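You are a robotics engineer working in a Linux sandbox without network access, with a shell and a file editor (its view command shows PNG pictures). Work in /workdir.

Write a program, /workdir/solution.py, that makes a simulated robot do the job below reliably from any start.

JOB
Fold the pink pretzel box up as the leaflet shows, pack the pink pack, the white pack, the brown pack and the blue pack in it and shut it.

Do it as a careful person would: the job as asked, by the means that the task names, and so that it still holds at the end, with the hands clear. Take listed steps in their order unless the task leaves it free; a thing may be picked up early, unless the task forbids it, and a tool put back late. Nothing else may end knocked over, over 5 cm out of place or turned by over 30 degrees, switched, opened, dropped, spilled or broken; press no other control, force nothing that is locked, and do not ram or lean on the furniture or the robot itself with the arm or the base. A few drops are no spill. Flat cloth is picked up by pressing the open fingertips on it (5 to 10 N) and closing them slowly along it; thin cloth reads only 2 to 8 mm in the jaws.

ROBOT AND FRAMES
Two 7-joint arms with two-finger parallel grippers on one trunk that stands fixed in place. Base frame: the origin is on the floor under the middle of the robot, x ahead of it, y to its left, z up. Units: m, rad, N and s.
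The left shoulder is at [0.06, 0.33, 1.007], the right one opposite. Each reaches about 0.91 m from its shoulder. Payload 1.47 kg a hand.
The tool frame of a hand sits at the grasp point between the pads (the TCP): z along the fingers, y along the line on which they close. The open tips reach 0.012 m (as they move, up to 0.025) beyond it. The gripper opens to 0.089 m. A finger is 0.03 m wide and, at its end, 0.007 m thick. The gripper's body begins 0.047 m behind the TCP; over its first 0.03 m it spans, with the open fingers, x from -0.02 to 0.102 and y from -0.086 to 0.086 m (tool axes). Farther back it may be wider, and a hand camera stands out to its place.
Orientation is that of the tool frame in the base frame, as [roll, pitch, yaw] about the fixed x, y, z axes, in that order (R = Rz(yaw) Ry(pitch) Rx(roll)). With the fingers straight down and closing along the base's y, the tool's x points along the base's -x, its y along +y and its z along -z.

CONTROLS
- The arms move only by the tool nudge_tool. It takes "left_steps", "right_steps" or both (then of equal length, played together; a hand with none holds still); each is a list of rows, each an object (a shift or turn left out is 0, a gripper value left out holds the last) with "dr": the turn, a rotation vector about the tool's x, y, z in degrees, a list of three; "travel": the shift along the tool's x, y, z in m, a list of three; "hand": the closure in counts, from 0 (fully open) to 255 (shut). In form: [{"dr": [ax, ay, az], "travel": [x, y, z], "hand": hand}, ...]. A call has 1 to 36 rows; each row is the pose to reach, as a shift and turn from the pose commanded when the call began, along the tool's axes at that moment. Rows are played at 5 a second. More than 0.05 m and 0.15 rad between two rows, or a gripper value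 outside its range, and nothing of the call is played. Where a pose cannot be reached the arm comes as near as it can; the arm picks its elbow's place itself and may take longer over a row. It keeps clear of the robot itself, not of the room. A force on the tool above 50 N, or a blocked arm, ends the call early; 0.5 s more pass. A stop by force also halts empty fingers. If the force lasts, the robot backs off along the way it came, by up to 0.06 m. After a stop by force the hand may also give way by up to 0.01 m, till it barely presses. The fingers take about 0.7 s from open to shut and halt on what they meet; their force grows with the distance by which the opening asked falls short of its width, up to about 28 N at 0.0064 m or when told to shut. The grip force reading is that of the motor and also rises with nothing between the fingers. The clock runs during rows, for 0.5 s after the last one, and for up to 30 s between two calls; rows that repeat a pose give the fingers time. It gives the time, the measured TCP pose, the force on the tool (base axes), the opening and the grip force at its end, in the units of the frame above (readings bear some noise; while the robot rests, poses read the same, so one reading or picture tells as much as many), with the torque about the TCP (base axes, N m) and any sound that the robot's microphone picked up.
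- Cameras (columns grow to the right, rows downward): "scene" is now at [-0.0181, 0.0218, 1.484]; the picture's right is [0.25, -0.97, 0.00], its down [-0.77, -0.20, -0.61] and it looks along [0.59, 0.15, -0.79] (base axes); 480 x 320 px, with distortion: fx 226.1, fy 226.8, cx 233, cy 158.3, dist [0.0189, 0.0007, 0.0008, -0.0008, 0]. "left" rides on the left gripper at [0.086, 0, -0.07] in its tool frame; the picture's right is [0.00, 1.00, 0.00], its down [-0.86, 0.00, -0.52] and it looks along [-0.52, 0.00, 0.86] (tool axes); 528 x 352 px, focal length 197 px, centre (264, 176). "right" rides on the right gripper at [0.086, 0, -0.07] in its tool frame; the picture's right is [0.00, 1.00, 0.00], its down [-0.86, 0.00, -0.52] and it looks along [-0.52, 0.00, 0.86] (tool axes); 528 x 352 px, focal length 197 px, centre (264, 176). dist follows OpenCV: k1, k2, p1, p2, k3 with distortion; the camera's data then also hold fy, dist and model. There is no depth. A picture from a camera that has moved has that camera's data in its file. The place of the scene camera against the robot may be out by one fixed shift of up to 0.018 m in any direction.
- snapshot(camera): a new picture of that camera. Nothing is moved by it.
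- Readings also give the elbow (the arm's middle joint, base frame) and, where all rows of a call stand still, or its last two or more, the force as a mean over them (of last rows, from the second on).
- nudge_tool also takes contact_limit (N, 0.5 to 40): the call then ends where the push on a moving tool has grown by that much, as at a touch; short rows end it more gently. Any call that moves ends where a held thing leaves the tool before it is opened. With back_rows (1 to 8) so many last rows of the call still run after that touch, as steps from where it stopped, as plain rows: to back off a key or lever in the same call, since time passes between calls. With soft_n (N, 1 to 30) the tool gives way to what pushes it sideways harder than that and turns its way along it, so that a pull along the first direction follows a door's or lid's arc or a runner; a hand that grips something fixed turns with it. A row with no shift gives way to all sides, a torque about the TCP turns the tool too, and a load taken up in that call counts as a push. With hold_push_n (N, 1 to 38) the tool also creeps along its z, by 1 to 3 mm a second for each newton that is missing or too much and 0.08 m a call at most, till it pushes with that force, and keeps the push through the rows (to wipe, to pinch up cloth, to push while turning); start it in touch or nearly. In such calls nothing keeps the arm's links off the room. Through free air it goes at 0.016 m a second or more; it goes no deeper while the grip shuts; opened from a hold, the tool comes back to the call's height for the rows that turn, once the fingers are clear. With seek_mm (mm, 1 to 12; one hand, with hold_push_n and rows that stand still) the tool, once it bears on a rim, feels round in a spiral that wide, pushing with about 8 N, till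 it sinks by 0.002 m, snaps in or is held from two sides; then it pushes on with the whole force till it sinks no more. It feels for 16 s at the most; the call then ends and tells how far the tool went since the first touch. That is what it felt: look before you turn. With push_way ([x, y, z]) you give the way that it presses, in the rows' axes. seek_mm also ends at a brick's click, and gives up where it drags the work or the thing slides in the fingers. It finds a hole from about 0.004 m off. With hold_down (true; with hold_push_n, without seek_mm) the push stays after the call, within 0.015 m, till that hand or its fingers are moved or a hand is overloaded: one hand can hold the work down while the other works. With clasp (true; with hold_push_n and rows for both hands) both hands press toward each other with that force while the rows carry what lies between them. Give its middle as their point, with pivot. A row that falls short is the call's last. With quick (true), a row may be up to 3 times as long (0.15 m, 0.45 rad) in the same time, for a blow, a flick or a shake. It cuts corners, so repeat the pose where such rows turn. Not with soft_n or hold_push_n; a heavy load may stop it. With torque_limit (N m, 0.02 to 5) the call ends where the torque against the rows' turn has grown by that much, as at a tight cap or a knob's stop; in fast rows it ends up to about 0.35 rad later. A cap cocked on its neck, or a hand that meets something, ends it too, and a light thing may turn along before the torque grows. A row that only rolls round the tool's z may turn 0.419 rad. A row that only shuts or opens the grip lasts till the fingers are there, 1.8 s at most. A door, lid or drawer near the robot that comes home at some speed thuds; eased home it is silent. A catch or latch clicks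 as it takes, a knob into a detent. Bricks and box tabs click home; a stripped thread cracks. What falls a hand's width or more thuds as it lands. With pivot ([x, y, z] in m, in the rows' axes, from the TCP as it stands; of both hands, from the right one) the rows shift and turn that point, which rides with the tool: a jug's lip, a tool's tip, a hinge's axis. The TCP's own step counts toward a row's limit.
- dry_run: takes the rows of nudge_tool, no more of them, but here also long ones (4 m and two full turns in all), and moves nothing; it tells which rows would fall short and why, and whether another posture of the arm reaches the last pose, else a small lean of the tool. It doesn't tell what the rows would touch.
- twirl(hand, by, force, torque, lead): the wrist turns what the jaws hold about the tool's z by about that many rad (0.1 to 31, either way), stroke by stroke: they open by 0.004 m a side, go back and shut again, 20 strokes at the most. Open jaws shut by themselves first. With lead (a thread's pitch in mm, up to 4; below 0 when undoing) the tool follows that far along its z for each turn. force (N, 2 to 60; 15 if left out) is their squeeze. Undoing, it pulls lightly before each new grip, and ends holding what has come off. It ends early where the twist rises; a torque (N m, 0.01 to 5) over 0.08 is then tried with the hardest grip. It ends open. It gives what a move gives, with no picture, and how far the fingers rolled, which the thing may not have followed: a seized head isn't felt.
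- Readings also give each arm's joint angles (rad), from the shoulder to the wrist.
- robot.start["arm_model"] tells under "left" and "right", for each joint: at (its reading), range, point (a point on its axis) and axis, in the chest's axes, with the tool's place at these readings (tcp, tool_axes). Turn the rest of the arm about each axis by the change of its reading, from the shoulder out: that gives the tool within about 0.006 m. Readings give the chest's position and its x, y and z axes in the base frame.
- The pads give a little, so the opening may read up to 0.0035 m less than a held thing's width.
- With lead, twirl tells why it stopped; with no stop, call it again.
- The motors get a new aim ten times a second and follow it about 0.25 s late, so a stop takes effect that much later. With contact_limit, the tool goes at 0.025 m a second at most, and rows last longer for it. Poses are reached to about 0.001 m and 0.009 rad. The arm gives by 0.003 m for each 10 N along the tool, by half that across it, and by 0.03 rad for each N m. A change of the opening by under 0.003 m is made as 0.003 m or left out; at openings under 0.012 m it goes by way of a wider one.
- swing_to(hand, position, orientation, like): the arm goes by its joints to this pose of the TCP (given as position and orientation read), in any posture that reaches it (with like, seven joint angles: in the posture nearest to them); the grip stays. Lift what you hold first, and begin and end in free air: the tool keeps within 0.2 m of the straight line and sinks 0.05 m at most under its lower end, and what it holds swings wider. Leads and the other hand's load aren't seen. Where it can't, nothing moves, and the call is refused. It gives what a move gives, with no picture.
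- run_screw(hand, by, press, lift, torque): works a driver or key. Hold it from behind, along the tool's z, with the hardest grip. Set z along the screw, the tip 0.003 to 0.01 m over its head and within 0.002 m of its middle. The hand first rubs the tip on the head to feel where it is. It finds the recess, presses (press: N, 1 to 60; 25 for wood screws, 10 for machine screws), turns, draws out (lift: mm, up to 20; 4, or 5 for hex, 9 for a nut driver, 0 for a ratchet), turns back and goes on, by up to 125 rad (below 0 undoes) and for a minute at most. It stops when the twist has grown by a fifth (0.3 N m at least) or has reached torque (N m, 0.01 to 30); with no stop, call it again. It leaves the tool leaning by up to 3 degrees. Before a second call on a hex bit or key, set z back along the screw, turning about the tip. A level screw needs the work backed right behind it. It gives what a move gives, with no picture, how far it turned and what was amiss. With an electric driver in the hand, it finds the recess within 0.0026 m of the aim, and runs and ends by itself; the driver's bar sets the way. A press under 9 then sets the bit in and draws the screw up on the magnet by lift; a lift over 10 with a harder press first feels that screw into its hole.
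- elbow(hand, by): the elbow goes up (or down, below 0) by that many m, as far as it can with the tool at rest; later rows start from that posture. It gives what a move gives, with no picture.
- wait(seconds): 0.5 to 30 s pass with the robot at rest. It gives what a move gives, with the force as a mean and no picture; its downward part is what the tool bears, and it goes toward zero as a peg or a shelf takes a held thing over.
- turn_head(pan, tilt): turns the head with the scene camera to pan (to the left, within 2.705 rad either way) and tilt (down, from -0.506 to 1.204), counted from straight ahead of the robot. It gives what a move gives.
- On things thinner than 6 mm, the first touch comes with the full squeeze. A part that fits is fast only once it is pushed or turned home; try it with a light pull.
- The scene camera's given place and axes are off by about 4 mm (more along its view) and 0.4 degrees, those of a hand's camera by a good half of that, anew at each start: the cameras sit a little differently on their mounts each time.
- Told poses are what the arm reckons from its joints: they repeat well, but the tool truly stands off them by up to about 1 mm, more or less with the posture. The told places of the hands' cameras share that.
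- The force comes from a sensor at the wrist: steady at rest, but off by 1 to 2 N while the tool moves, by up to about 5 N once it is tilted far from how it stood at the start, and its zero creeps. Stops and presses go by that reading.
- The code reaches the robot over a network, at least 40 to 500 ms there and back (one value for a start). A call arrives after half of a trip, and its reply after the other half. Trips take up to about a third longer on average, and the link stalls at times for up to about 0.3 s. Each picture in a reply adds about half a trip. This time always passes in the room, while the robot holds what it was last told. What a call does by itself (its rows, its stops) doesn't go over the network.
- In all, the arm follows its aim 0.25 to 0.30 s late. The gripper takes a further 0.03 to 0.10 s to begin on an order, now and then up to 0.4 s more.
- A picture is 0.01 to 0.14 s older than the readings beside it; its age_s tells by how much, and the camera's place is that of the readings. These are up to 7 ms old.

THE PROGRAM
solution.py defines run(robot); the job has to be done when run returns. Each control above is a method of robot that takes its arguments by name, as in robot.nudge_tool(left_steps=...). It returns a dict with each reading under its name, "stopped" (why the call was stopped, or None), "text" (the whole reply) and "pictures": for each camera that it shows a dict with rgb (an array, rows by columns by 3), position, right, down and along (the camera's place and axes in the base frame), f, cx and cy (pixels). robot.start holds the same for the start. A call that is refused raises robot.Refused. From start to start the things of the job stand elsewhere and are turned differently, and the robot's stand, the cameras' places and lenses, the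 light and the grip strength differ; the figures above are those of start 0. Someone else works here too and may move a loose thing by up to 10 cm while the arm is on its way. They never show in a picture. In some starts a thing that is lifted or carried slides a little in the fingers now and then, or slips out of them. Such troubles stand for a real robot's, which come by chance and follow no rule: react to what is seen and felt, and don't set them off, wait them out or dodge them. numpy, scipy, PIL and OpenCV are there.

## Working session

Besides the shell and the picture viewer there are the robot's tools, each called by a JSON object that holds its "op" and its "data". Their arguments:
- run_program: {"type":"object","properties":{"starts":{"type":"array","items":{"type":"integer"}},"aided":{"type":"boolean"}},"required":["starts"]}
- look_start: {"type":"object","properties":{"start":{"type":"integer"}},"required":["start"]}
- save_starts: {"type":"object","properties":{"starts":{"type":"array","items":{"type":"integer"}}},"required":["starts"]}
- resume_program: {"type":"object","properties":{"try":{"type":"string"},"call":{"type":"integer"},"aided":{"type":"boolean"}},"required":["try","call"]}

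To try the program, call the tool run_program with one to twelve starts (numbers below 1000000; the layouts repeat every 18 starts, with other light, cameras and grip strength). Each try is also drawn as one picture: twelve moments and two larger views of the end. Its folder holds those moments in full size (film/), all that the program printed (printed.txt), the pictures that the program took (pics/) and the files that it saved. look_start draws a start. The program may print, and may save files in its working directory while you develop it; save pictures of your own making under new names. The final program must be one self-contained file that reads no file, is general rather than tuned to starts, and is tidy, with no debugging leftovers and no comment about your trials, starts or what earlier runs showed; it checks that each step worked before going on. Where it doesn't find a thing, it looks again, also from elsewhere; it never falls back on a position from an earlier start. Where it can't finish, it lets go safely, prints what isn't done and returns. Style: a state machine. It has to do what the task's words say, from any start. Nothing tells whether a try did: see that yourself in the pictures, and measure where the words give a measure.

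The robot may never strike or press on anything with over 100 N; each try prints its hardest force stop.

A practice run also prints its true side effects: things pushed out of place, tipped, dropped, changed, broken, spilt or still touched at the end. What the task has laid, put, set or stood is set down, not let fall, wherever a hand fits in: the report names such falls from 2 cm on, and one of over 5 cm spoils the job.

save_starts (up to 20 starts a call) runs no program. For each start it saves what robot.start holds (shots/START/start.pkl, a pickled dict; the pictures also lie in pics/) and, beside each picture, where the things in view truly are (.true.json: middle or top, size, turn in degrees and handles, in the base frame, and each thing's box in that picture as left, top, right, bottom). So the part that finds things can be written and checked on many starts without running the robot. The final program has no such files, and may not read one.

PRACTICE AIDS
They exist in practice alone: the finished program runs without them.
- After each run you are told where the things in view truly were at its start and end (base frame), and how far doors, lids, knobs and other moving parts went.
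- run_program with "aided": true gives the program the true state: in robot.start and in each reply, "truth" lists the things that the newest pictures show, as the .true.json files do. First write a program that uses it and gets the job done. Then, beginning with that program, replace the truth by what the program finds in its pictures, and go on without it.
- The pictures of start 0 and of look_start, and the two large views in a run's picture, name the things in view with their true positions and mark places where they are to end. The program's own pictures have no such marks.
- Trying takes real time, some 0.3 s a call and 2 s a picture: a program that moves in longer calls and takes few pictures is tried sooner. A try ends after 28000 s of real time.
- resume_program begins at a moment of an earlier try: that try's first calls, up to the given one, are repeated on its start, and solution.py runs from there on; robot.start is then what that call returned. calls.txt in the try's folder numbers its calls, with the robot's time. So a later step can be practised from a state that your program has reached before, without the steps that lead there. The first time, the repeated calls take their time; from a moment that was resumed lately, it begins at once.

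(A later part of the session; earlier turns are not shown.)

```bash
cd /workdir && wc -l dev/core.py dev/eyes.py dev/skills.py dev/job.py dev/dbg.py && cat dev/lg.sh dev/mk.sh && dev/lg.sh 088_start12 30 240 | cut -c1-220
```

```text
  305 dev/core.py
  353 dev/eyes.py
  384 dev/skills.py
  453 dev/job.py
  108 dev/dbg.py
 1603 total
#!/bin/bash
# lg.sh RUN [from-call [to-call]] : summary, or every line between two calls
f=/workdir/runs/$1/log.txt
if [ -z "$2" ]; then grep -E "^(STATE|SETBACK|END|[A-Za-z]*Error)|None" $f | awk '/^STATE/{printf "%s%s ", $2, $3; next}{print "\n" $0}' | cut -c1-900; echo
else awk -v a=$2 -v b=${3:-99999} '{if(match($0,/#[0-9]+/))n=substr($0,RSTART+1,RLENGTH-1)+0} n>=a&&n<=b' $f | grep -vE "travel<|withdraw<" | sed -E 's/ +/ /g; s/\[ /[/g; s/stopped in row/STOP/; s/the force on the tool changed.*//' | cut -c1-200; fi
#!/bin/bash
# mk.sh final | mk.sh ["extra python"] [state pickle]
cd /workdir; cat dev/core.py dev/eyes.py dev/skills.py dev/job.py > solution.py
if [ "$1" != final ]; then cat dev/dbg.py >> solution.py; printf '%s\n' "$1" >> solution.py
  if [ -n "$2" ]; then python3 -c "import sys,re;f=sys.argv[1];print('RESUME =',open(f,'rb').read());print('RESUME_CALL =',re.search(r'state_(\d+)',f).group(1))" $2 >> solution.py; fi
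fi
python3 -c "import ast;ast.parse(open('solution.py').read())"
 #30 t50 r move<look_at_pack [-99.7 -269. 64.7] F[0.4 -0.1 0.6] w63.9 
 PACK pink 8 guess [589 -123 108.0] seen [589 -123 108.0] err [-1. 0.3] z 0 tilt 0
 #32 t52 r move<take_pack [-97.6 -249. 62.4] F[-0.3 0. 0.4] w63.9 
 #33 t55 r move<take_pack [-97.9 -249. 10.2] F[0.2 -0.3 0.1] w63.9 
 #34 t56 r move<take_pack [-98. -248.9 13.2] F[0.5 -0.2 -0.3] w52.1 
 #35 t57 r move<carry_pack [-98.6 -248.8 37.5] F[0.2 -0.2 -0.3] w52.1 
 #36 t61 r move<glide [-139.3 -341.6 38.3] F[0.1 0.2 -0.5] w52.1 
 #37 t63 r move<set_pack_down [-140. -341.8 12.4] F[0.4 -0.3 0.3] w52.1 
 #38 t64 r move<set_pack_down [-140. -341.5 65.6] F[0.3 -0.4 0.6] w58.0 
STATE clear #38 t64
STATE align #38 t64
 #39 t67 l stand_by<align [9.9 290.3 164.9] F[-0.2 -0.3 -0.3] w0.0 
 FIT [9] [587 145 22.0] 0.95 err [-0.7 0.4] -0.0 
 #41 t69 l drag<align [-0.2 200.5 109.9] F[-0.3 0. -0.2] w0.0 
 #42 t71 l move<travel [-0.2 200. 22.3] F[-0.3 -0.1 -0.2] w0.0 
 #43 t72 l move<lower [0. 200. 6.2] F[-0.1 -0.1 0. ] w0.0 
 #44 t73 r move<travel [-140.4 -343.1 110.2] F[0.2 -0.6 0.1] w58.0 
 #45 t75 r drag<align [-0.1 -169.5 110. ] F[0.1 -0.4 0. ] w58.0 
 #46 t76 r move<travel [1. -169.8 25.8] F[0.3 -0.6 1.1] w0.0 
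 #47 t78 r move<lower [-0.1 -169.7 5.3] F[-0.3 0.1 -0.5] w0.0 
 #48 t80 l move<press [0.3 199.9 1.2] F[-3.7 1.5 9. ] w0.0 
 #49 t82 r move<press [0.8 -169.6 1.6] F[-2.4 0.3 7.5] w0.0 
 #50 t88 l drag<align [23.9 173.3 0.9] F[0.1 3.4 7.6] w0.0 
 #51 t90 l move<withdraw [24.1 173.3 26.9] F[-0.1 0. 0. ] w0.0 
 #52 t91 l move<withdraw [24.3 172.7 110. ] F[-0.1 -0.1 -0.4] w0.0 
 #53 t93 r move<withdraw [-235.1 -94.2 23.4] F[-0. 0.2 -0.6] w0.0 
 #54 t94 r move<withdraw [-235.2 -93.9 109.6] F[-0.1 0. -1. ] w0.0 
 #55 t96 l stand_by<align [10.1 289.9 165.3] F[-0. 0.1 0.1] w0.0 
 FIT [10] [521 115 -4.4] 0.94 err [-1. -0.4] 0.0 
 #57 t99 l drag<align [0. 201. 109.5] F[-0.1 -0.2 0.1] w0.0 
 #58 t100 l move<travel [-0.3 200.7 21.8] F[0.1 0. 0.3] w0.0 
 #59 t102 l move<lower [0.2 200.5 5.8] F[-0.4 -0.1 -0.2] w0.0 
 #60 t103 r drag<align [0. -170.4 109.9] F[-0.4 0.2 -0.7] w0.0 
 #61 t104 r move<travel [0.2 -169.9 21.9] F[-0.6 -0.1 -0.4] w0.0 
 #62 t106 r move<lower [0.2 -169.8 5.9] F[0.1 0.2 -0.3] w0.0 
 #63 t108 l move<press [0.7 200.6 1.1] F[-3.8 -0.1 8.2] w0.0 
 #64 t110 r move<press [0.3 -169.7 1.7] F[-2.2 -2.1 7.7] w0.0 
 #65 t113 l drag<align [4.2 209.3 1.2] F[-0.7 -0.3 6.2] w0.0 
 #66 t115 l move<withdraw [4.4 210. 26.5] F[-0.1 -0.1 -0.4] w0.0 
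 #67 t116 l move<withdraw [4.6 210.2 109.8] F[-0.2 -0.2 -0.6] w0.0 
 #68 t118 r move<withdraw [-85.1 -149.2 25.8] F[0.4 0.1 -0.3] w0.0 
 #69 t119 r move<withdraw [-84.8 -149.6 109.7] F[0.4 0. -0.5] w0.0 
 #70 t121 l stand_by<align [9.9 289.4 165.2] F[-0.1 -0. -0.3] w0.0 
 FIT [11] [499 125 -11.7] 0.94 err [-0.2 -0.6] 0.1 
 #72 t123 l drag<align [0.6 199.6 110.3] F[0.3 -0.1 -0.3] w0.0 
 #73 t125 l move<travel [0.9 200.6 22. ] F[-0.3 -0.2 -0.4] w0.0 
 #74 t126 l move<lower [0.3 200.3 6.1] F[0.1 0. 0.3] w0.0 
 #75 t128 r drag<align [-0.2 -169.4 110.2] F[0.2 -0.1 -0.3] w0.0 
 #76 t129 r move<travel [0.1 -169.9 21.5] F[0.4 0.2 -0.2] w0.0 
 #77 t130 r move<lower [-0.1 -170. 5.3] F[-0. 0.5 -0.1] w0.0 
 #78 t132 l move<press [1.1 200.3 1.3] F[-2.9 -0.5 7. ] w0.0 
 #79 t135 r move<press [0.1 -170. 1.6] F[-1.9 -2.4 6.1] w0.0 
 #80 t136 l drag<align [1.9 201.6 1.2] F[-1.4 -0.7 8.8] w0.0 
 #81 t138 l move<withdraw [2.4 201.5 25.7] F[0.2 0.1 0.1] w0.0 
 #82 t140 l move<withdraw [2.4 201.6 108.6] F[-0.1 -0.1 -0.1] w0.0 
 #83 t142 r move<withdraw [-33.8 -165.8 24.9] F[0.1 0. -0.1] w0.0 
 #84 t144 r move<withdraw [-34.5 -166.1 110.5] F[0.1 -0.1 -0.1] w0.0 
 #85 t145 l stand_by<align [10.3 290.3 164.8] F[-0. -0.2 0.1] w0.0 
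 FIT [12] [492 128 -13.9] 0.94 err [-0.7 -0.7] -0.0 
 #87 t147 l drag<align [0.4 199.5 109.8] F[0.3 -0. 0.4] w0.0 
 #88 t148 l move<travel [-0.3 200.1 21.4] F[-0. 0.2 0.1] w0.0 
 #89 t149 l move<lower [0.2 200. 5.7] F[-0.1 -0.4 -0.3] w0.0 
 #90 t150 r drag<align [0.1 -169.7 109.9] F[-0. 0.2 -0.2] w0.0 
 #91 t151 r move<travel [0.2 -169.3 21.9] F[-0.1 0.3 0.2] w0.0 
 #92 t153 r move<lower [-0.7 -169.7 6. ] F[-0. 0.2 -0.1] w0.0 
 #93 t155 l move<press [0.6 200. 1.1] F[-3.3 -1. 8.4] w0.0 
 #94 t157 r move<press [-0.1 -170.1 1.7] F[-2.7 -3. 8.3] w0.0 
 #95 t159 l drag<align [0.9 200.5 1.1] F[-0.2 -0.7 6.5] w0.0 
 #96 t161 l move<withdraw [0.7 200.6 26.7] F[0.2 -0.3 -0.1] w0.0 
 #97 t162 l move<withdraw [0.3 200.5 109.3] F[0.1 -0.2 -0.3] w0.0 
 #98 t164 r move<withdraw [-19.1 -168.6 26.5] F[0.3 -0.4 -0.5] w0.0 
 #99 t165 r move<withdraw [-18.8 -168.9 110.3] F[0.5 -0.4 -0.1] w0.0 
 #100 t167 l stand_by<align [10.2 289.4 164.4] F[0.1 -0.3 -0.2] w0.0 
 FIT [13] [488 129 -15.2] 0.95 err [-0.3 -0.9] -0.2 
STATE fold_sides #101 t167
 FIT [14] [488 129 -15.3] 0.95 err [-0.3 -0.9] -0.2 
 #103 t170 r pin<fold_sides [-0.6 -45. 110. ] F[-0.5 1.1 -0.3] w0.0 
 FIT [15] [488 129 -15.3] 0.95 err [-0.3 -0.8] -0.1 
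 #105 t171 r move<apply [0.4 -44.7 69.8] F[-0.6 0.9 -0.5] w0.0 
 #106 t174 r move<lower [-0.2 -45.2 9.1] F[0. 0.3 0.4] w0.0 
 #107 t176 r move<press [0.3 -44.1 3.1] F[-2.4 -3.6 13.8] w0.0 
 #108 t177 r move<settle_on [-0.3 -45.6 3.6] F[2.2 3.6 9.9] w0.0 
 #109 t180 r move<press [-0.3 -45.6 3.2] F[-2.9 -3.9 27. ] w0.0 
 #110 t180 r move<settle_on [-0.2 -45.6 3.3] F[0.7 1.6 25.2] w0.0 
 #111 t182 r move<press [-0.3 -45.7 3.3] F[-0.2 0.4 29. ] w0.0 
 FIT [16] [488 129 -15.3] 0.95 err [-0.4 -0.7] 0.0 
 #113 t186 l fold_panel<fold [100. 40. 110.] F[0.2 -0.4 0. ] w0.0 
 #114 t188 l move<travel [98.9 40. 8.7] F[0.5 -0.3 0. ] w88.7 
 #115 t189 l move<fold_panel [97.2 40.4 5.3] F[-0. 0.1 0. ] w88.7 
 #116 t191 l move<press [98.1 40.4 1.7] F[0.1 0.5 3.2] w89.3 
 #117 t194 l move<press [91.5 40.6 2.2] F[5.6 0.4 0.9] w88.7 
 #118 t196 l move<press [95.8 40.6 -0.8] F[2. 0.9 15.2] w89.9 
 #119 t198 l move<fold_panel [91.7 40.6 3.8] F[2.4 0. -0.4] w88.7 STOP 3 (left hand): the held thing left the tool; the commanded pose is now the 
 #120 t203 l move<fold_panel [4.9 39.8 24.9] F[-0. 0.1 0. ] w88.7 fs=6 
 #121 t205 l move<fold_panel [54.6 40. 82. ] F[-0.2 0. -0.3] w88.7 
 #122 t206 l move<fold [91.6 40.3 150.6] F[-0.3 0. -0.1] w88.7 
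 READ [17] far side 28.0 6.2
 FIT [17] [486 128 -15.0] 0.93 err [-1.6 -2.1] 0.1 fs=6(6) 
 #124 t208 l fold_panel<fold [99.8 40. 110. ] F[-0.2 0. -0.1] w88.7 
 #125 t209 l move<travel [100.6 40.2 21.1] F[-0.2 -0.5 0.2] w88.7 
 #126 t210 l move<fold_panel [97.5 40.4 5.7] F[-0.1 0.2 -0.2] w88.7 
 #127 t213 l move<press [98.8 40. 1.4] F[0.1 -0.3 3.1] w89.3 
 #128 t215 l move<press [92.8 40.1 2.2] F[4.4 0.7 2.1] w88.7 
 #129 t218 l move<press [96.5 40. -0.6] F[2.2 0.5 14.4] w89.9 
 #130 t223 l move<fold_panel [7.8 40.4 25.6] F[5.5 0.8 3.6] w88.7 fs=144 ffe=-10 fbe=-10 
 #131 t225 l move<fold_panel [53.3 40. 78.8] F[-0.3 0.3 -0.3] w88.7 fs=74 fbe=-0 ffe=-0 
 #132 t226 l move<fold [92. 40.2 150.8] F[0.2 0.5 0. ] w88.7 
 READ [18] far side 76.0 73.9
 FIT [18] [486 128 -15.0] 0.93 err [-1.4 -2.3] 0.3 fs=74(74) 
 #134 t228 l fold_panel<fold [-99.9 40.3 109.9] F[-0.1 0.1 0. ] w88.7 
 #135 t230 l move<travel [-100. 39.8 22.2] F[0.1 0.4 -0.5] w88.7 
 #136 t231 l move<lower [-96.5 39.9 1. ] F[-0.3 0. 0.4] w88.7 
 #137 t234 l move<press [-91.4 40.3 0.1] F[-5.2 -0.3 0.8] w88.7 
 #138 t240 l move<fold_panel [-5.5 40.3 28.8] F[-3.8 -0.2 4.8] w88.7 ns=143 nfe=-10 nbe=-9 
 #139 t242 l move<fold_panel [-55.4 40. 83.6] F[-0.3 0.1 0.2] w88.7 ns=74 nfe=-0 nbe=-0 
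 #140 t243 l move<fold [-91.6 40.4 150.5] F[0.1 -0.2 0.1] w88.7 
 READ [19] near side 72.0 73.5
 FIT [19] [487 129 -14.9] 0.92 err [-1.4 -1.2] 0.2 fs=74(74) ns=74(74) 
STATE fold_ears #141 t243
 #142 t245 l move<fold_ears [-91.6 39.5 162.1] F[0. 0. 0.3] w0.0 
 #143 t247 l fold_ear<fold_ears [136.9 127.5 89.9] F[0.2 -0. 0.8] w0.0 
 #144 t248 l move<travel [137.2 127.6 73. ] F[-0.1 -0. 0.4] w0.0 
 #145 t250 l move<fold_ear [137.7 127.7 12.5] F[0. 0. 0.4] w0.0 
 #146 t255 l move<fold_ear [68.3 56.6 22.5] F[-0.5 0.2 0.6] w0.0 fbe=162 fs=62 
 #147 t257 l move<fold_ear [40.5 76.8 91.7] F[-0.3 -0.2 0. ] w0.0 fbe=83 
 #148 t260 l fold_ear<fold_ears [-136.3 127. 90.6] F[-0.1 -0. 0.4] w0.0 
 #149 t261 l move<travel [-137.1 127.6 72.7] F[-0.2 -0.1 0.5] w0.0 
 #150 t263 l move<fold_ear [-136.7 127.3 11.8] F[0. -0.1 0.6] w0.0 
 #151 t268 l move<fold_ear [-68.1 56.5 22.5] F[0.2 -0.3 0.5] w0.0 nbe=165 ns=61 
 #152 t270 l move<fold_ear [-40.3 77. 91.4] F[0. -0.1 0.3] w0.0 nbe=84 
 #153 t271 l move<travel [-40.3 77.1 109.8] F[-0.4 -0.1 0.2] w0.0 
 #154 t273 l stand_by<fold_ears [10.5 288.5 164.4] F[-0.2 -0.1 0.3] w0.0 
 READ [20] far back ear 88.0 82.6
 READ [20] near back ear 84.0 84.0
 FIT [20] [488 129 -15.0] 0.95 err [-0.1 -0.8] 0.1 fs=63(62) fbe=89(83) ns=61(61) nbe=85(84) 
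 #156 t276 r move<withdraw [-0.6 -45.9 24.4] F[0.1 -0.2 0.3] w0.0 
 #157 t277 r move<withdraw [-1.1 -46.5 110. ] F[0.3 -0.1 0.5] w0.0 
 #158 t279 r stand_by<unpin [10.6 -190. 165.7] F[0.5 -0.9 0.3] w0.0 
 FIT [22] [487 129 -14.9] 0.94 err [-1. -1.2] 0.1 fs=61 fbe=89 ns=61 nbe=81 
 #161 t282 l pin<fold_ears [0.8 45.9 109.7] F[0.4 -0.8 0.3] w0.0 
 FIT [23] [487 129 -14.9] 0.94 err [-1. -1.4] 0.2 fs=61(62) fbe=89(83) ns=61(61) nbe=80(84) 
 #163 t283 l move<apply [0.9 45.6 70.1] F[0.7 -0.8 0.6] w0.0 
 #164 t287 l move<lower [-0. 45.8 9.4] F[-0.1 0.1 -0.1] w0.0 
 #165 t290 l move<press [1.1 44.6 2.4] F[-4.5 -0.3 14.8] w0.0 
 #166 t291 l move<settle_on [-0.8 44.9 2.6] F[4.6 -0.5 11. ] w0.0 
 #167 t293 l move<press [-0.8 44.9 2. ] F[-3.5 -0.5 29.6] w0.0 
 #168 t294 l move<settle_on [-0.7 44.9 2.1] F[1.5 0.2 27.4] w0.0 
 #169 t295 l move<press [-0.8 44.9 2.1] F[1.1 0.2 29.3] w0.0 
 FIT [24] [486 130 -14.9] 0.94 err [-1. -1.3] 0.2 fs=61(62) fbe=89(82) ns=61(61) nbe=80(84) 
 #171 t296 r move<fold_ears [10.4 -190.2 164.9] F[0.6 -1.3 0.5] w0.0 
 #172 t298 r fold_ear<fold_ears [136.6 -127.3 90. ] F[1. -1.4 0. ] w0.0 
 #173 t299 r move<travel [137.2 -127. 72.4] F[0.7 -1.1 0.3] w0.0 
 #174 t300 r move<fold_ear [137.2 -127.5 12.3] F[1. -1.4 0.7] w0.0 
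 #175 t305 r move<fold_ear [67.8 -56.8 22.6] F[0.7 -1.9 0.5] w0.0 ffe=162 
 #176 t307 r move<fold_ear [40. -76.7 91.1] F[1.1 -1.6 0.1] w0.0 ffe=82 
 #177 t310 r fold_ear<fold_ears [-136.2 -127.3 90. ] F[1. -1.3 0.4] w0.0 
 #178 t311 r move<travel [-137.7 -127.5 72.1] F[1.1 -1.1 0.3] w0.0 
 #179 t313 r move<fold_ear [-137.1 -127.4 11.6] F[0.8 -1.3 0.4] w0.0 
 #180 t318 r move<fold_ear [-68.1 -56.4 22.1] F[1.2 -1.4 0.7] w0.0 nfe=164 
 #181 t320 r move<fold_ear [-40.7 -76.7 91.8] F[1.2 -1.4 0.2] w0.0 nfe=84 
 #182 t321 r move<travel [-40.8 -77.5 109.4] F[0.9 -1.3 0.3] w0.0 
 #183 t322 r stand_by<fold_ears [9.5 -190.5 164.9] F[0.7 -1.5 0.5] w0.0 
 READ [25] far front ear 48.0 82.1
 READ [25] near front ear 84.0 83.7
 FIT [25] [486 130 -14.9] 0.89 err [-0.9 -1.4] 0.1 fs=61(62) fbe=89(82) ffe=48(82) ns=62(62) nbe=79(84) nfe=84(84) 
 #185 t324 r move<fold_ears [9.4 -190.7 165.3] F[0.8 -1.3 0.4] w0.0 
 #186 t325 r fold_ear<fold_ears [137.1 -127.8 90.3] F[1.1 -1.5 0.2] w0.0 
 #187 t326 r move<travel [136.9 -127.1 72.7] F[1.2 -1.3 0.6] w0.0 
 #188 t327 r move<fold_ear [136.6 -127.8 12. ] F[1. -1.3 0.5] w0.0 
 #189 t332 r move<fold_ear [67.6 -57.2 21.7] F[0.7 -1.2 0.3] w0.0 ffe=162 
 #190 t335 r move<fold_ear [40.4 -76.9 91.3] F[0.8 -1.5 0.2] w0.0 ffe=86 
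 #191 t336 r move<travel [40.1 -76.9 109.6] F[1.1 -1.1 0.2] w0.0 
 #192 t338 r stand_by<fold_ears [10.4 -189.3 164.8] F[0.7 -1.3 0.3] w0.0 
 READ [26] far front ear 48.0 85.9
 FIT [26] [486 130 -14.9] 0.94 err [-0.9 -1.4] 0.1 fs=61(61) fbe=89(82) ffe=48(86) ns=62(62) nbe=80(84) nfe=85(84) 
 #194 t340 r move<fold_ears [10. -189.5 165.1] F[1.2 -1.3 0.4] w0.0 
 #195 t341 r fold_ear<fold_ears [137.5 -127.5 90.2] F[1. -1.5 0. ] w0.0 
 #196 t342 r move<travel [137. -127.4 72.4] F[0.8 -1.2 0.7] w0.0 
 #197 t343 r move<fold_ear [136.8 -127.7 12. ] F[1. -1.5 0.4] w0.0 
 #198 t349 r move<fold_ear [68.9 -56. 22.6] F[0.6 -1.1 0.7] w0.0 ffe=163 
 #199 t351 r move<fold_ear [40.3 -77.1 91.4] F[1. -1.4 0. ] w0.0 ffe=89 
 #200 t352 r move<travel [40.4 -77.5 109. ] F[0.6 -1.5 0.4] w0.0 
 #201 t353 r stand_by<fold_ears [10.5 -189.9 165.1] F[0.9 -1.3 0.6] w0.0 
 READ [27] far front ear 48.0 88.8
 FIT [27] [486 130 -14.9] 0.94 err [-0.9 -1.3] 0.1 fs=61(61) fbe=89(82) ffe=48(89) ns=62(62) nbe=81(84) nfe=85(84) 
SETBACK fold_ears a front ear would not stay in
 #203 t355 r move<withdraw [11. -189.7 190.7] F[0.7 -1.4 0.1] w0.0 
 #204 t356 r move<withdraw [10.8 -189.7 190.2] F[0.9 -1.2 0.2] w0.0 
 #205 t358 l move<withdraw [-0.4 45. 28.4] F[-0.4 0.1 -0.4] w0.0 
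 #206 t360 l move<withdraw [-0.2 44.5 149.9] F[-0.1 -0.2 -0.1] w0.0 
STATE survey #206 t360
 #207 t361 l move<travel [0.2 44.4 239.2] F[-0.6 0.2 -0.6] w0.0 
 #208 t362 l survey<g [-28. 158. 284.7] F[-1.4 1.1 -0.1] w0.0 
 #209 t364 r move<travel [10.4 -190. 239.1] F[1.2 -1.8 0.3] w0.0 
 #210 t365 r survey<g [106. -344.6 285.1] F[-1.2 -1.3 -0.4] w0.0 
 READ [28, 29] far back ear 88.0 82.5
 READ [28, 29] far front ear 80.0 
 READ [28, 29] near back ear 88.0 83.9
 READ [28, 29] near front ear 84.0 
 READ [28, 29] far back ear 64.0 82.5
 READ [28, 29] far front ear 96.0 
 READ [28, 29] near back ear 76.0 83.9
 READ [28, 29] near front ear 88.0 
 FIT [28, 29] [486 130 -15.0] 0.95 err [-0.8 -1.4] -0.1 fs=62(61) fbe=88(82) ffe=71 ns=63(62) nbe=78(84) nfe=85 
 FIT [28, 29] [486 130 -15.0] 0.97 err [-0.8 -1.4] -0.1 fs=62(61) fbe=87(82) ffe=89 ns=63(62) nbe=81(84) nfe=85 
 FIT [28, 29] [486 129 -15.0] 0.97 err [-0.8 -1.5] -0.1 fs=62(61) fbe=65(82) ffe=91 ns=63(62) nbe=76(84) nfe=86 
 table 397.0 506.0 {'white': '[472 -208 140.0]', 'brown': '[687 -202 10.0]', 'blue': '[444 -340 0.0]', 'pink': '[582 -225 0.0]'} [-0.3 -0. -3.9 -0. 0. -0.2] [-0.2 -0.8 0.5 0.1 -0.1 0. ]
STATE clear #212 t365
STATE align #212 t365
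 #213 t369 l stand_by<align [10.4 290.3 164.9] F[-1. 1.1 -0.4] w0.0 
 FIT [30] [487 130 -15.0] 0.95 err [-0.1 -1.1] -0.0 fs=62 fbe=88(82) ffe=89 ns=61 nbe=82(84) nfe=85 
STATE fold_ears #214 t369
STATE raise_front #214 t369
 #215 t372 r stand_by<pin [10.4 -190.2 165.5] F[1.2 -1.3 0.2] w0.0 
 FIT [31] [486 130 -14.9] 0.94 err [-1. -1.6] 0.1 fs=61 fbe=88 ffe=91(89) ns=62 nbe=81 nfe=85(84) 
 #217 t374 l pin<raise_front [-0.1 44.4 109.8] F[-0.3 0. -0.4] w0.0 
 FIT [32] [486 130 -14.9] 0.94 err [-1.1 -1. ] 0.1 fs=61(61) fbe=88(82) ffe=93(89) ns=62(62) nbe=81(84) nfe=86(84) 
 #219 t375 l move<apply [0.1 44.9 69.6] F[-0.3 0. -0.1] w0.0 
 #220 t378 l move<lower [-0.1 44.9 8.9] F[0.1 -0.2 -0.5] w0.0 
 #221 t380 l move<press [0.5 44.8 2.3] F[-6.1 0.3 14.4] w0.0 
 #222 t381 l move<settle_on [-2.9 45.5 2.5] F[4.2 -1. 9.4] w0.0 
 #223 t383 l move<press [-3.7 45.7 2. ] F[-3.2 0.1 27.9] w0.0 
 #224 t384 l move<settle_on [-3.7 45.7 2.1] F[0.8 -0.8 25.9] w0.0 
 #225 t386 l move<press [-3.7 45.8 2.1] F[0.2 -0.9 27.9] w0.0 
 FIT [33] [483 132 -14.9] 0.94 err [-1.1 -0.6] 0.2 fs=61(61) fbe=88(82) ffe=95(89) ns=63(62) nbe=79(84) nfe=86(84) 
 #227 t388 r scoop<raise_front_wall [-63.6 -167.5 110.7] F[0.3 -1. 0.3] w0.0 
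 #228 t389 r move<travel [-64.1 -162.9 25.6] F[0.5 -0.9 0.7] w88.7 
 #229 t391 r move<lower [-64.3 -165. 4.9] F[0.1 -0.2 -0.2] w88.7 
 #230 t392 r move<scoop [-64.1 -153.7 5.2] F[-0.4 -0.3 -0.5] w88.7 
 #231 t398 r move<scoop [-63.2 -22.3 93.3] F[0.5 -1.9 -0.1] w88.7 iw=6 nfe=104 wt=7 fw=96 ffe=104 
 #232 t401 r move<raise_front_wall [-63.7 -152.5 130.3] F[0.2 -0.7 -0.5] w88.7 iw=1 wt=1 nfe=84 fw=45 ffe=89 
 #233 t403 r stand_by<raise_front [10. -189.7 165.3] F[0.2 -0.8 -0.1] w88.7 
 READ [34] front wall 44.0 45.3
 FIT [34] [484 132 -14.9] 0.92 err [-0.6 0.1] 0.1 fw=46(45) wt=-0(1) fs=62(62) fbe=88(82) ffe=96(89) ns=61(62) nbe=83(84) nfe=87(84) 
STATE lock_front #234 t403
 #235 t404 r move<square_sides [9. -190.7 177. ] F[0.1 -0.9 -0.4] w0.0 
 #236 t407 r straighten_side<square_sides [138.5 -50. 90.3] F[0.1 -0.9 -0.3] w0.0 
 #237 t408 r move<travel [138.9 -50.9 85.3] F[-0. -0.7 -0.2] w0.0 
 #238 t409 r move<straighten_side [139.4 -50. 36.6] F[-0. -0.7 -0.3] w0.0 
 #239 t411 r move<straighten_side [118.3 -50.1 39.9] F[0.3 -1.1 -0.8] w0.0 fs=75 
 #240 t412 r move<straighten_side [123.1 -50.4 90.3] F[0.4 -0.9 -0.3] w0.0 
```

```bash
cd /workdir && cat dev/job.py
```

```text
# ---------------------------------------------------------------- the job

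STEPS = {'fold_sides': 'the sides are not up', 'fold_ears': 'the ears are not in',
         'raise_front': 'the front wall is not up', 'lock_front': 'the inner wall is not in its slots',
         'raise_back': 'the back wall is not up', 'fold_wings': 'the wings and the flap are not in',
         'fill': 'not every pack is in the box', 'shut': 'the lid is not shut'}
FOLDS = {'fold_sides': [[f'{side} side'] for side in SIDES],                  # what each step may leave half done
         'fold_ears': [[f'{side} {end} ear'] for side in SIDES for end in ENDS],
         'raise_front': [['front wall', 'wall top']], 'lock_front': [['front wall', 'wall top'], ['inner wall']],
         'raise_back': [['back wall', 'lid'], ['flap']], 'fold_wings': [['lid'], ['far wing'], ['near wing'], ['flap']],
         'shut': [['back wall', 'lid'], ['flap']]}
TRAY = {'far side': 90, 'near side': 90, 'front wall': 90, 'wall top': 87, 'inner wall': 93,
        'far front ear': 90, 'near front ear': 90}
# colour: where it is set down in the box (u, v, heading), how far it is pushed aside, where it is gripped
STOWAGE = {'pink': ((22, -33, 90), -23, 0), 'white': ((-34, -21, 0), -23, 0),
           'brown': ((-22, 39, 90), 23, 0), 'blue': ((24, 47, 0), 0, 22)}
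MOST_SETBACKS = 7                # at any one stage of the job


class Job:
    """The state machine. Each state gives the next one; after a setback it goes on with a new survey."""

    def __init__(self, robot):
        self.rig = Rig(robot)
        self.left, self.right = self.rig.left, self.rig.right
        self.todo, self.to_stow = list(STEPS), list(STOWAGE)
        self.box, self.table, self.packs = Box(500, 150, 0), None, {}
        self.hold, self.load, self.calibrated = None, None, False

    def run(self):
        state, setbacks = self.survey, Counter()
        while state:
            try:
                state = state()
            except Setback as reason:
                print(f'{state.__name__}: {reason}')
                self.let_go()
                stage = len(self.todo), len(self.to_stow)
                setbacks[stage] += 1
                state = self.survey if setbacks[stage] < MOST_SETBACKS else None
        print('Not done: ' + ', '.join(STEPS[step] for step in self.todo) + '.' if self.todo else 'Done.')

    def next_step(self):
        return getattr(self, self.todo[0])

    def step_done(self):
        self.todo.pop(0)
        return self.next_step() if self.todo else None

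    def let_go(self):
        """Put down what is held and lift both hands clear, whatever has happened."""
        holder, self.hold = self.hold and self.hold.hand, None
        for arm in (self.left, self.right) if holder == 'right' else (self.right, self.left):
            for action in (self.put_down, self.open_up, lambda arm: arm.withdraw(150)):
                try:
                    action(arm)
                except Setback as reason:
                    print(f'letting go: {reason}')

    def put_down(self, arm):
        """Take a pack that is still in the fingers back to where it came from; note where one that is not has fallen."""
        if arm.carrying:
            name, grip = self.load
            if arm.blocked:
                carry_pack(arm, self.packs[name], grip, HIGH + 6)
                set_pack_down(arm, self.packs[name], grip)
            else:
                self.packs[name] = Frame(*arm.tip[:2], heading(arm.axes[:, 0]))

    def open_up(self, arm):
        """Open wide, so that no sprung panel stays wedged between the fingers."""
        arm.carrying = False
        if arm.opening > 1.5 and arm.height < 230:
            arm.move(arm.shifted(width=OPEN), close=12)

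    # ------------------------------------------------------------ where things are and where they belong

    @property
    def locked(self):
        return 'lock_front' not in self.todo

    def loose_folds(self, box):
        return [name for name, angle in box.angles.items() if angle and not (self.locked and name in TRAY)]

    @property
    def loose(self):
        return self.loose_folds(self.box)

    def in_place(self, distance, degrees):
        """Whether the box stands well for the next step; a lid that is on its way up can be shut anywhere."""
        return self.box.near(self.station(self.locked), distance, degrees) or (self.box.lid_is_up and not self.to_stow)

    def station(self, locked):
        """Where the box is worked on: there the panels that are to be lifted next overhang the table's edge."""
        inward, y, yaw = (135, 20, 18) if locked else (88, 130, -16)
        y -= np.interp(self.table.edge, (270, 380), (50, 0))         # the left hand cannot work close to its shoulder
        return Frame(self.table.edge + inward, np.clip(y, self.table.left_end - 650, self.table.left_end - 375), yaw)

    def check_box(self, sight, held=False):
        """Follow the box in a new picture."""
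        box = fit_box(self.box, [sight], self.loose, 2.0 if held else 20.0)
        require(box or held, 'the box is not where it was')
        self.box = box or self.box
        return sight

    def stand_by(self, arm):
        """Wait beside the box, looking at it."""
        v, z = (-190, 165) if arm is self.right else (290, 280 if self.box.lid_is_up else 165)
        place = self.box.pose((10, v, z), grip_axes(0), arm.width)
        if not arm.is_at(place):
            arm.travel(place)
        return arm.look()

    def unpin(self):
        if self.hold:
            arm, self.hold = getattr(self, self.hold.hand), None
            arm.withdraw()
            self.stand_by(arm)

    def pin(self, hold):
        """Have one hand pin the box in this way; gives the other hand."""
        arm, other = (self.left, self.right) if hold.hand == 'left' else (self.right, self.left)
        if self.hold is not hold:
            self.unpin()
            self.check_box(self.stand_by(other))
            arm.travel(hold.over(self.box, 110 - hold.point[2]))
            self.check_box(other.look())
            require(self.in_place(14, 4), 'the box has moved')
            hold.apply(arm, self.box)
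            self.hold, self.box = hold, self.box.folded(hold.folds)
            self.check_box(other.look())
        return other

    # ------------------------------------------------------------ getting ready

    def survey(self):
        """Find the table, the box and the packs, looking from other places until they are all plain to see."""
        sights, box, found = [], None, {}
        for x, spread in ((500, 0), (640, -60), (430, 120)):
            for arm, y in ((self.left, 290 + spread), (self.right, -230 - spread)):
                arm.travel(BASE.pose((x, y, 285), grip_axes(0, 180, 25)), height=240)
            sights += [self.left.look(), self.right.look()]
            box = box or self.find_box(sights[-2:])
            if box:
                self.box = box
                if not self.calibrated:
                    box = self.calibrate(sights[-2:])
                self.table = Table(sights)
                found = find_packs(sights, self.table)
                if all(name in found and found[name][0] > CERTAIN for name in self.to_stow):
                    break
        require(box, 'the box was not found')
        self.packs.update({name: place for name, (score, place) in found.items() if score > CERTAIN or name not in self.packs})
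        require(set(self.to_stow) <= set(self.packs), 'a pack was not found')
        return self.clear

    def find_box(self, sights):
        """The box as it was last seen or with the folds of the step in hand read anew, whichever fits better."""
        guesses = [search_box(self.box, sights)]
        for _ in range(2 if self.calibrated else 0):
            box = guesses[-1]
            for names in FOLDS.get(self.todo[0], ()):
                box = read_folds(box, sights, *names)
            guesses.append(search_box(box, sights))
        fits = [fit_box(box, sights, self.loose_folds(box)) for box in guesses]
        return max(filter(None, fits), key=lambda fit: fit.agreement, default=None)

    def calibrate(self, sights):
        """Find how the hand cameras sit on their mounts, from views of the blank from several sides."""
        for arm, v, heading in ((self.left, 200, 90), (self.left, -10, -90), (self.right, -140, -90)):
            x, y, _ = self.box.world((0, v, 0))
            if arm is self.right:
                self.left.travel(BASE.pose((430, 450, 240), grip_axes(0)))
                y = min(y, 60)
            arm.travel(BASE.pose((min(x - 30, 540), y, 200), grip_axes(heading)))
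            sights = sights + [arm.look()]
        box = fit_box(self.box, sights, mounts=(self.left.mount, self.right.mount))
        if box is None:
            self.left.mount[:] = self.right.mount[:] = 0
            raise Setback('the views of the blank do not agree')
        self.box, self.calibrated = box, True
        return box

    def work_area(self):
        """A map of all that the box and the fingers will still sweep over."""
        stops = [self.box] + [self.station(locked) for locked in (False, True)[self.locked:]]
        areas = []
        for start, end in zip(stops, stops[1:]):
            front = -135 if end.yaw == stops[-1].yaw else -228
            areas += [rectangle(start.toward(end, share), (-160, 160), (front, 380)) for share in np.linspace(0, 1, 8)]
        return on_map(areas)

    def parking_place(self, name, pack, grip):
        """The nearest roomy place for that pack from which an upright hand can take it."""
        xs, ys, _ = np.moveaxis(table_grid(MAP_X, MAP_Y, 0), -1, 0)
        others = [footprint(place, 12) for other, place in self.packs.items() if other != name]
        taken = ~self.table.bare | on_map(others + [corners for corners, _ in self.box.faces().values()])
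        shoulder, busy = self.right.kinematics.shoulder, self.work_area()
        handy = (np.hypot(xs - shoulder[0], ys - shoulder[1]) < 660) & (xs < self.table.edge + 250)
        options = []
        for yaw in (pack.yaw,) if grip.lean else (0, 90, -90):
            in_the_way = share_under(busy, yaw, 43, 48) > 0.001
            fits = handy & (share_under(taken, yaw, 44, 48) < 0.001) & ~(in_the_way & (grip.lean == 0))
            cost = (np.hypot(xs - pack.x, ys - pack.y) + abs(wrapped(yaw - pack.yaw)) / 3 + 150 * in_the_way
                    + 900 * share_under(taken & (xs > self.table.edge + 10), yaw, 70, 85)
                    + 3 * np.maximum(self.table.edge + 75 - xs, 0))
            options += [(cost[i, j], Frame(xs[i, j], ys[i, j], yaw)) for i, j in np.argwhere(fits)]
        tried = []
        for _, place in sorted(options, key=lambda option: option[0]):
            if not any(place.near(other, 25, 1) for other in tried):
                if grip.suits(self.right, place) and Grip().suits(self.right, place):
                    return place
                tried.append(place)
        raise Setback(f'there is no room for the {name} pack')

    def plan_grip(self, pack, behind=0.0):
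        """The end of the pack to turn the camera to, and the grip, that keep the hand back from the table's rear."""
        outward = heading(pack.origin - self.right.kinematics.shoulder)
        body = np.array([(x, y, -70) for x, y in ((102, -35), (102, 35), (0, -86), (0, 86))])
        options = []
        for lean in (0, 10, 20, 28, 36):
            for end in (0, 180):
                grip, turned = Grip(lean, behind), Frame(pack.x, pack.y, wrapped(pack.yaw + end))
                askew = abs(wrapped(turned.yaw - outward))
                tip, R, _ = grip.pose(turned, 0)
                rear = ((tip + body @ R.T) @ (1, 0, -0.45)).max() + 0.45 * TABLE - self.table.edge
                if askew < (100 if lean else 160) and grip.suits(self.right, turned):
                    options.append((max(rear, 360) + 0.4 * lean + 0.02 * askew, turned, grip))
        require(options, 'a pack is out of reach')
        return min(options, key=lambda option: option[0])[1:]

    def make_way(self, arm):
        """Take a hand out of the other one's way."""
        place = BASE.pose((self.table.edge + 60, 470 if arm is self.left else -330, 220), grip_axes(0), arm.width)
        if not arm.is_at(place):
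            arm.travel(place)

    def look_at_pack(self, name, place, grip, height):
        """Look down on the pack that is thought to lie at `place`; gives where it does lie."""
        pose = over_pack(self.right, place, grip, height)
        if not self.right.is_at(pose):
            self.right.move(pose, close=35)
        seen = refine_pack(self.right.look(), name, place)
        del self.packs[name]
        require(seen, f'the {name} pack is not where it was')
        self.packs[name] = seen
        return seen

    def in_the_box(self, place):
        return self.locked and np.abs(self.box.local(place.origin)).max() < WALL

    def roomier_place(self, name, place):
        """A place near a hemmed-in pack at which the fingers fit round it."""
        if self.in_the_box(place):
            return self.box.child(*STOWAGE[name][0])
        return max((place.child(0, y, 0) for y in (-35, 35)), key=lambda side: self.table.bare[on_map([footprint(side, 15)])].mean())

    def pick_up(self, name, place, grip):
        """Close in on a pack, looking again on the way, and grip it. Gives False if it turns out to lie elsewhere."""
        if np.linalg.norm((self.left.tip - place.origin)[:2]) < 330 or self.left.tip[1] < place.y + 200:
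            self.make_way(self.left)
        self.right.travel(over_pack(self.right, place, grip, 110))
        for height in (110, 65, 65, 65):
            before, place = place, self.look_at_pack(name, place, grip, height)
            if not place.near(before, 25, 25):
                return False
            if height < 100 and place.near(before, 6, 8):
                break
        if not take_pack(self.right, place, grip):
            draw_pack(self.right, place, self.roomier_place(name, place), Grip(grip.lean))
            raise Setback(f'the {name} pack could not be gripped where it lay')
        self.table.bare |= on_map([footprint(place, 8)])
        self.load = name, grip
        return True

    def clear(self):
        """Move a pack that is in the way, or awkward to reach, to a bare place."""
        busy = self.work_area()
        for name in sorted(self.to_stow, key=lambda name: self.packs[name].x):
            place, grip = self.plan_grip(self.packs[name])
            if grip.lean or (np.any(busy & on_map([footprint(place, 0)])) and not self.in_the_box(place)):
                goal = self.parking_place(name, place, grip)
                if self.pick_up(name, place, grip):
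                    carry_pack(self.right, goal, grip, HIGH if 'fold_sides' not in self.todo else LOW)
                    set_pack_down(self.right, goal, grip)
                    self.packs[name] = goal
                return self.clear
        return self.align

    def align(self):
        """Bring the box to its station."""
        goal = self.station(self.locked)
        self.unpin()
        self.check_box(self.stand_by(self.left))
        for _ in range(6):
            if self.in_place(5, 2):
                return self.next_step()
            if self.locked:
                grip_front_wall(self.right, self.box)
                slide_by_front_wall(self.right, self.box, goal)
                release_front_wall(self.right)
            else:
                drag(self.rig, self.box, goal)
            self.box = self.box.at(goal)
            sight = self.stand_by(self.left)
            self.box = search_box(self.box, [sight])
            self.check_box(sight)
        raise Setback('the box would not come to its station')

    # ------------------------------------------------------------ the leaflet's steps

    def fold(self, name, hinge, camera, length, last, enough, **how):
        """Fold one panel with the left hand until it is seen to stay up."""
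        for _ in range(5):
            if self.box.angles[name] >= enough:
                return
            fold_panel(self.left, hinge(), camera, length, last, **how)
            self.left.move(hinge().pose((8, 0, 150), grip_axes(camera), OPEN))
            sight = self.left.look()
            self.box = read_folds(self.box.folded({name: last / 2}), [sight], name)
            self.check_box(sight, held=True)
        require(self.box.angles[name] >= enough, f'the {name} would not stay up')

    def fold_sides(self):
        self.pin(FLOOR_FRONT)
        for side, s in SIDES.items():
            self.fold(side + ' side', lambda: self.box.child(s * SIDE, 40, 90 - 90 * s), 90 * s, 54, 149, 48,
                      overhang=side == 'near')
        return self.step_done()

    def fold_ears(self):
        for end, hold in (('back', FLOOR_FRONT), ('front', FLOOR_BACK)):
            for _ in range(3):
                out = [side for side in SIDES if self.box.angles[f'{side} {end} ear'] < 55]
                if not out:
                    break
                arm = self.pin(hold)
                arm.move(arm.shifted(width=0), close=45)
                for side in out:
                    fold_ear(arm, self.box, side, end)
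                    self.box = self.box.folded({f'{side} {end} ear': 83, side + ' side': 58})
                sight = self.stand_by(arm)
                for side in out:
                    self.box = read_folds(self.box, [sight], f'{side} {end} ear')
                self.check_box(sight, held=True)
            require(all(self.box.angles[f'{side} {end} ear'] >= 55 for side in SIDES), f'a {end} ear would not stay in')
        return self.step_done()

    def square_sides(self):
        """Stand the sides upright and keep them so by pressing on the back ears."""
        if self.hold is not BACK_EARS:
            arm = self.pin(FLOOR_BACK)
            arm.move(arm.shifted(width=0), close=45)
            for side in SIDES:
                straighten_side(arm, self.box, side)
                self.box = self.box.folded({side + ' side': 74})
            self.stand_by(arm)
            self.pin(BACK_EARS)

    def raise_front(self):
        self.pin(FLOOR_BACK)
        for _ in range(3):
            raise_front_wall(self.right, self.box)
            sight = self.stand_by(self.right)
            self.box = read_folds(self.box.folded({'front wall': 45, 'wall top': 8}), [sight], 'front wall')
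            self.check_box(sight, held=True)
            if self.box.angles['front wall'] > 25:
                return self.step_done()
        raise Setback('the front wall would not stay up')

    def lock_front(self):
        self.square_sides()
        self.rig.clicks = 0
        before, self.box = self.box, self.box.folded({'front wall': 49, 'wall top': 39, 'inner wall': 64})
        roll_inner_wall(self.right, before)
        self.hold = None
        self.left.withdraw(85)
        press_tabs(self.left, self.right, self.box)
        release_front_wall(self.right)
        self.box = self.box.folded(TRAY)
        self.stand_by(self.right)
        require(self.rig.clicks >= 2, 'the tabs did not click home')
        self.step_done()
        return self.align

    def raise_back(self):
        self.check_box(self.stand_by(self.left))
        grip_front_wall(self.right, self.box)
        for side in SIDES:
            tuck_ear(self.left, self.box, side)
            self.box = self.box.folded({side + ' back ear': 90})
        self.stand_by(self.left)
        release_front_wall(self.right)
        self.pin(FLOOR_MIDDLE)
        raise_back_wall(self.left, self.box)
        self.box = self.box.folded({'back wall': 3, 'lid': 8, 'flap': 34})
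        return self.step_done()

    def fold_wings(self):
        self.pin(LID_FLAT)
        self.box = self.box.folded({'back wall': 0, 'lid': 0})
        for side, s in SIDES.items():
            self.fold(side + ' wing', lambda: self.box.child(s * WING, 248, 90 - 90 * s), 90 * s, 46, 175, 80,
                      overhang=side == 'near')
        self.fold('flap', lambda: self.box.child(15, FLAP, 90), -90, 45, 158, 70, narrow=40)
        self.stand_by(self.left)
        self.unpin()
        return self.step_done()

    def fill(self):
        """Put the next pack in the box; one that has fallen into it, or lies askew there, is taken up again for that."""
        arm, name = self.right, self.to_stow[0]
        (u, v, yaw), push, behind = STOWAGE[name]
        place, grip = self.plan_grip(self.packs[name], behind)
        if grip.lean or not self.pick_up(name, place, grip):
            return self.clear
        if self.box.local(place.origin)[1] < -150:
            carry_pack(arm, self.box.child(u, -155, yaw), grip, LOW)
        carry_pack(arm, self.box.child(u, v, yaw), grip, HIGH)
        seen = fit_box(self.box, [self.stand_by(self.left)], self.loose)
        require(seen and seen.near(self.box, 5, 2.5), 'the box has moved')
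        goal = self.box.child(u, v, yaw)
        set_pack_down(arm, goal, grip, CARD)
        require(self.look_at_pack(name, goal, grip, 80).near(goal, 6 if push else 15, 10), f'the {name} pack lies askew')
        if push:
            push_pack(arm, goal, push)
            goal = goal.child(0, push, 0)
            require(self.look_at_pack(name, goal, grip, 80).near(goal, 12, 15), f'the {name} pack did not move aside')
        self.to_stow.pop(0)
        return self.fill if self.to_stow else self.step_done()

    def shut(self):
        self.pin(FRONT_STOP)
        stand_lid_up(self.left, self.box)
        tip_lid(self.left, self.box, (62, 35, 18, 38), (77, 34, 18, 35), (90, 35, 18, 34), (90, 48, 20, 32),
                (90, 60, 30, 28), (90, 65, 55, 24), (90, 68, 90, 22))
        self.hold = None
        steer_flap(self.right, self.box)
        tip_lid(self.left, self.box, (90, 74, 90, 18), (90, 78.5, 90, 14))
        self.right.move(before_box(self.box, -112, 66), before_box(self.box, -200, 130), step=15)
        self.box = self.box.folded({'back wall': 88, 'lid': 89, 'flap': 90})
        press_lid_home(self.left, self.box)
        self.stand_by(self.left)
        sight = self.stand_by(self.right)
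        self.box = read_folds(self.box, [sight], 'lid')
        require(self.box.angles['lid'] > 82, 'the lid sprang open')
        return self.step_done()


def run(robot):
    Job(robot).run()
```

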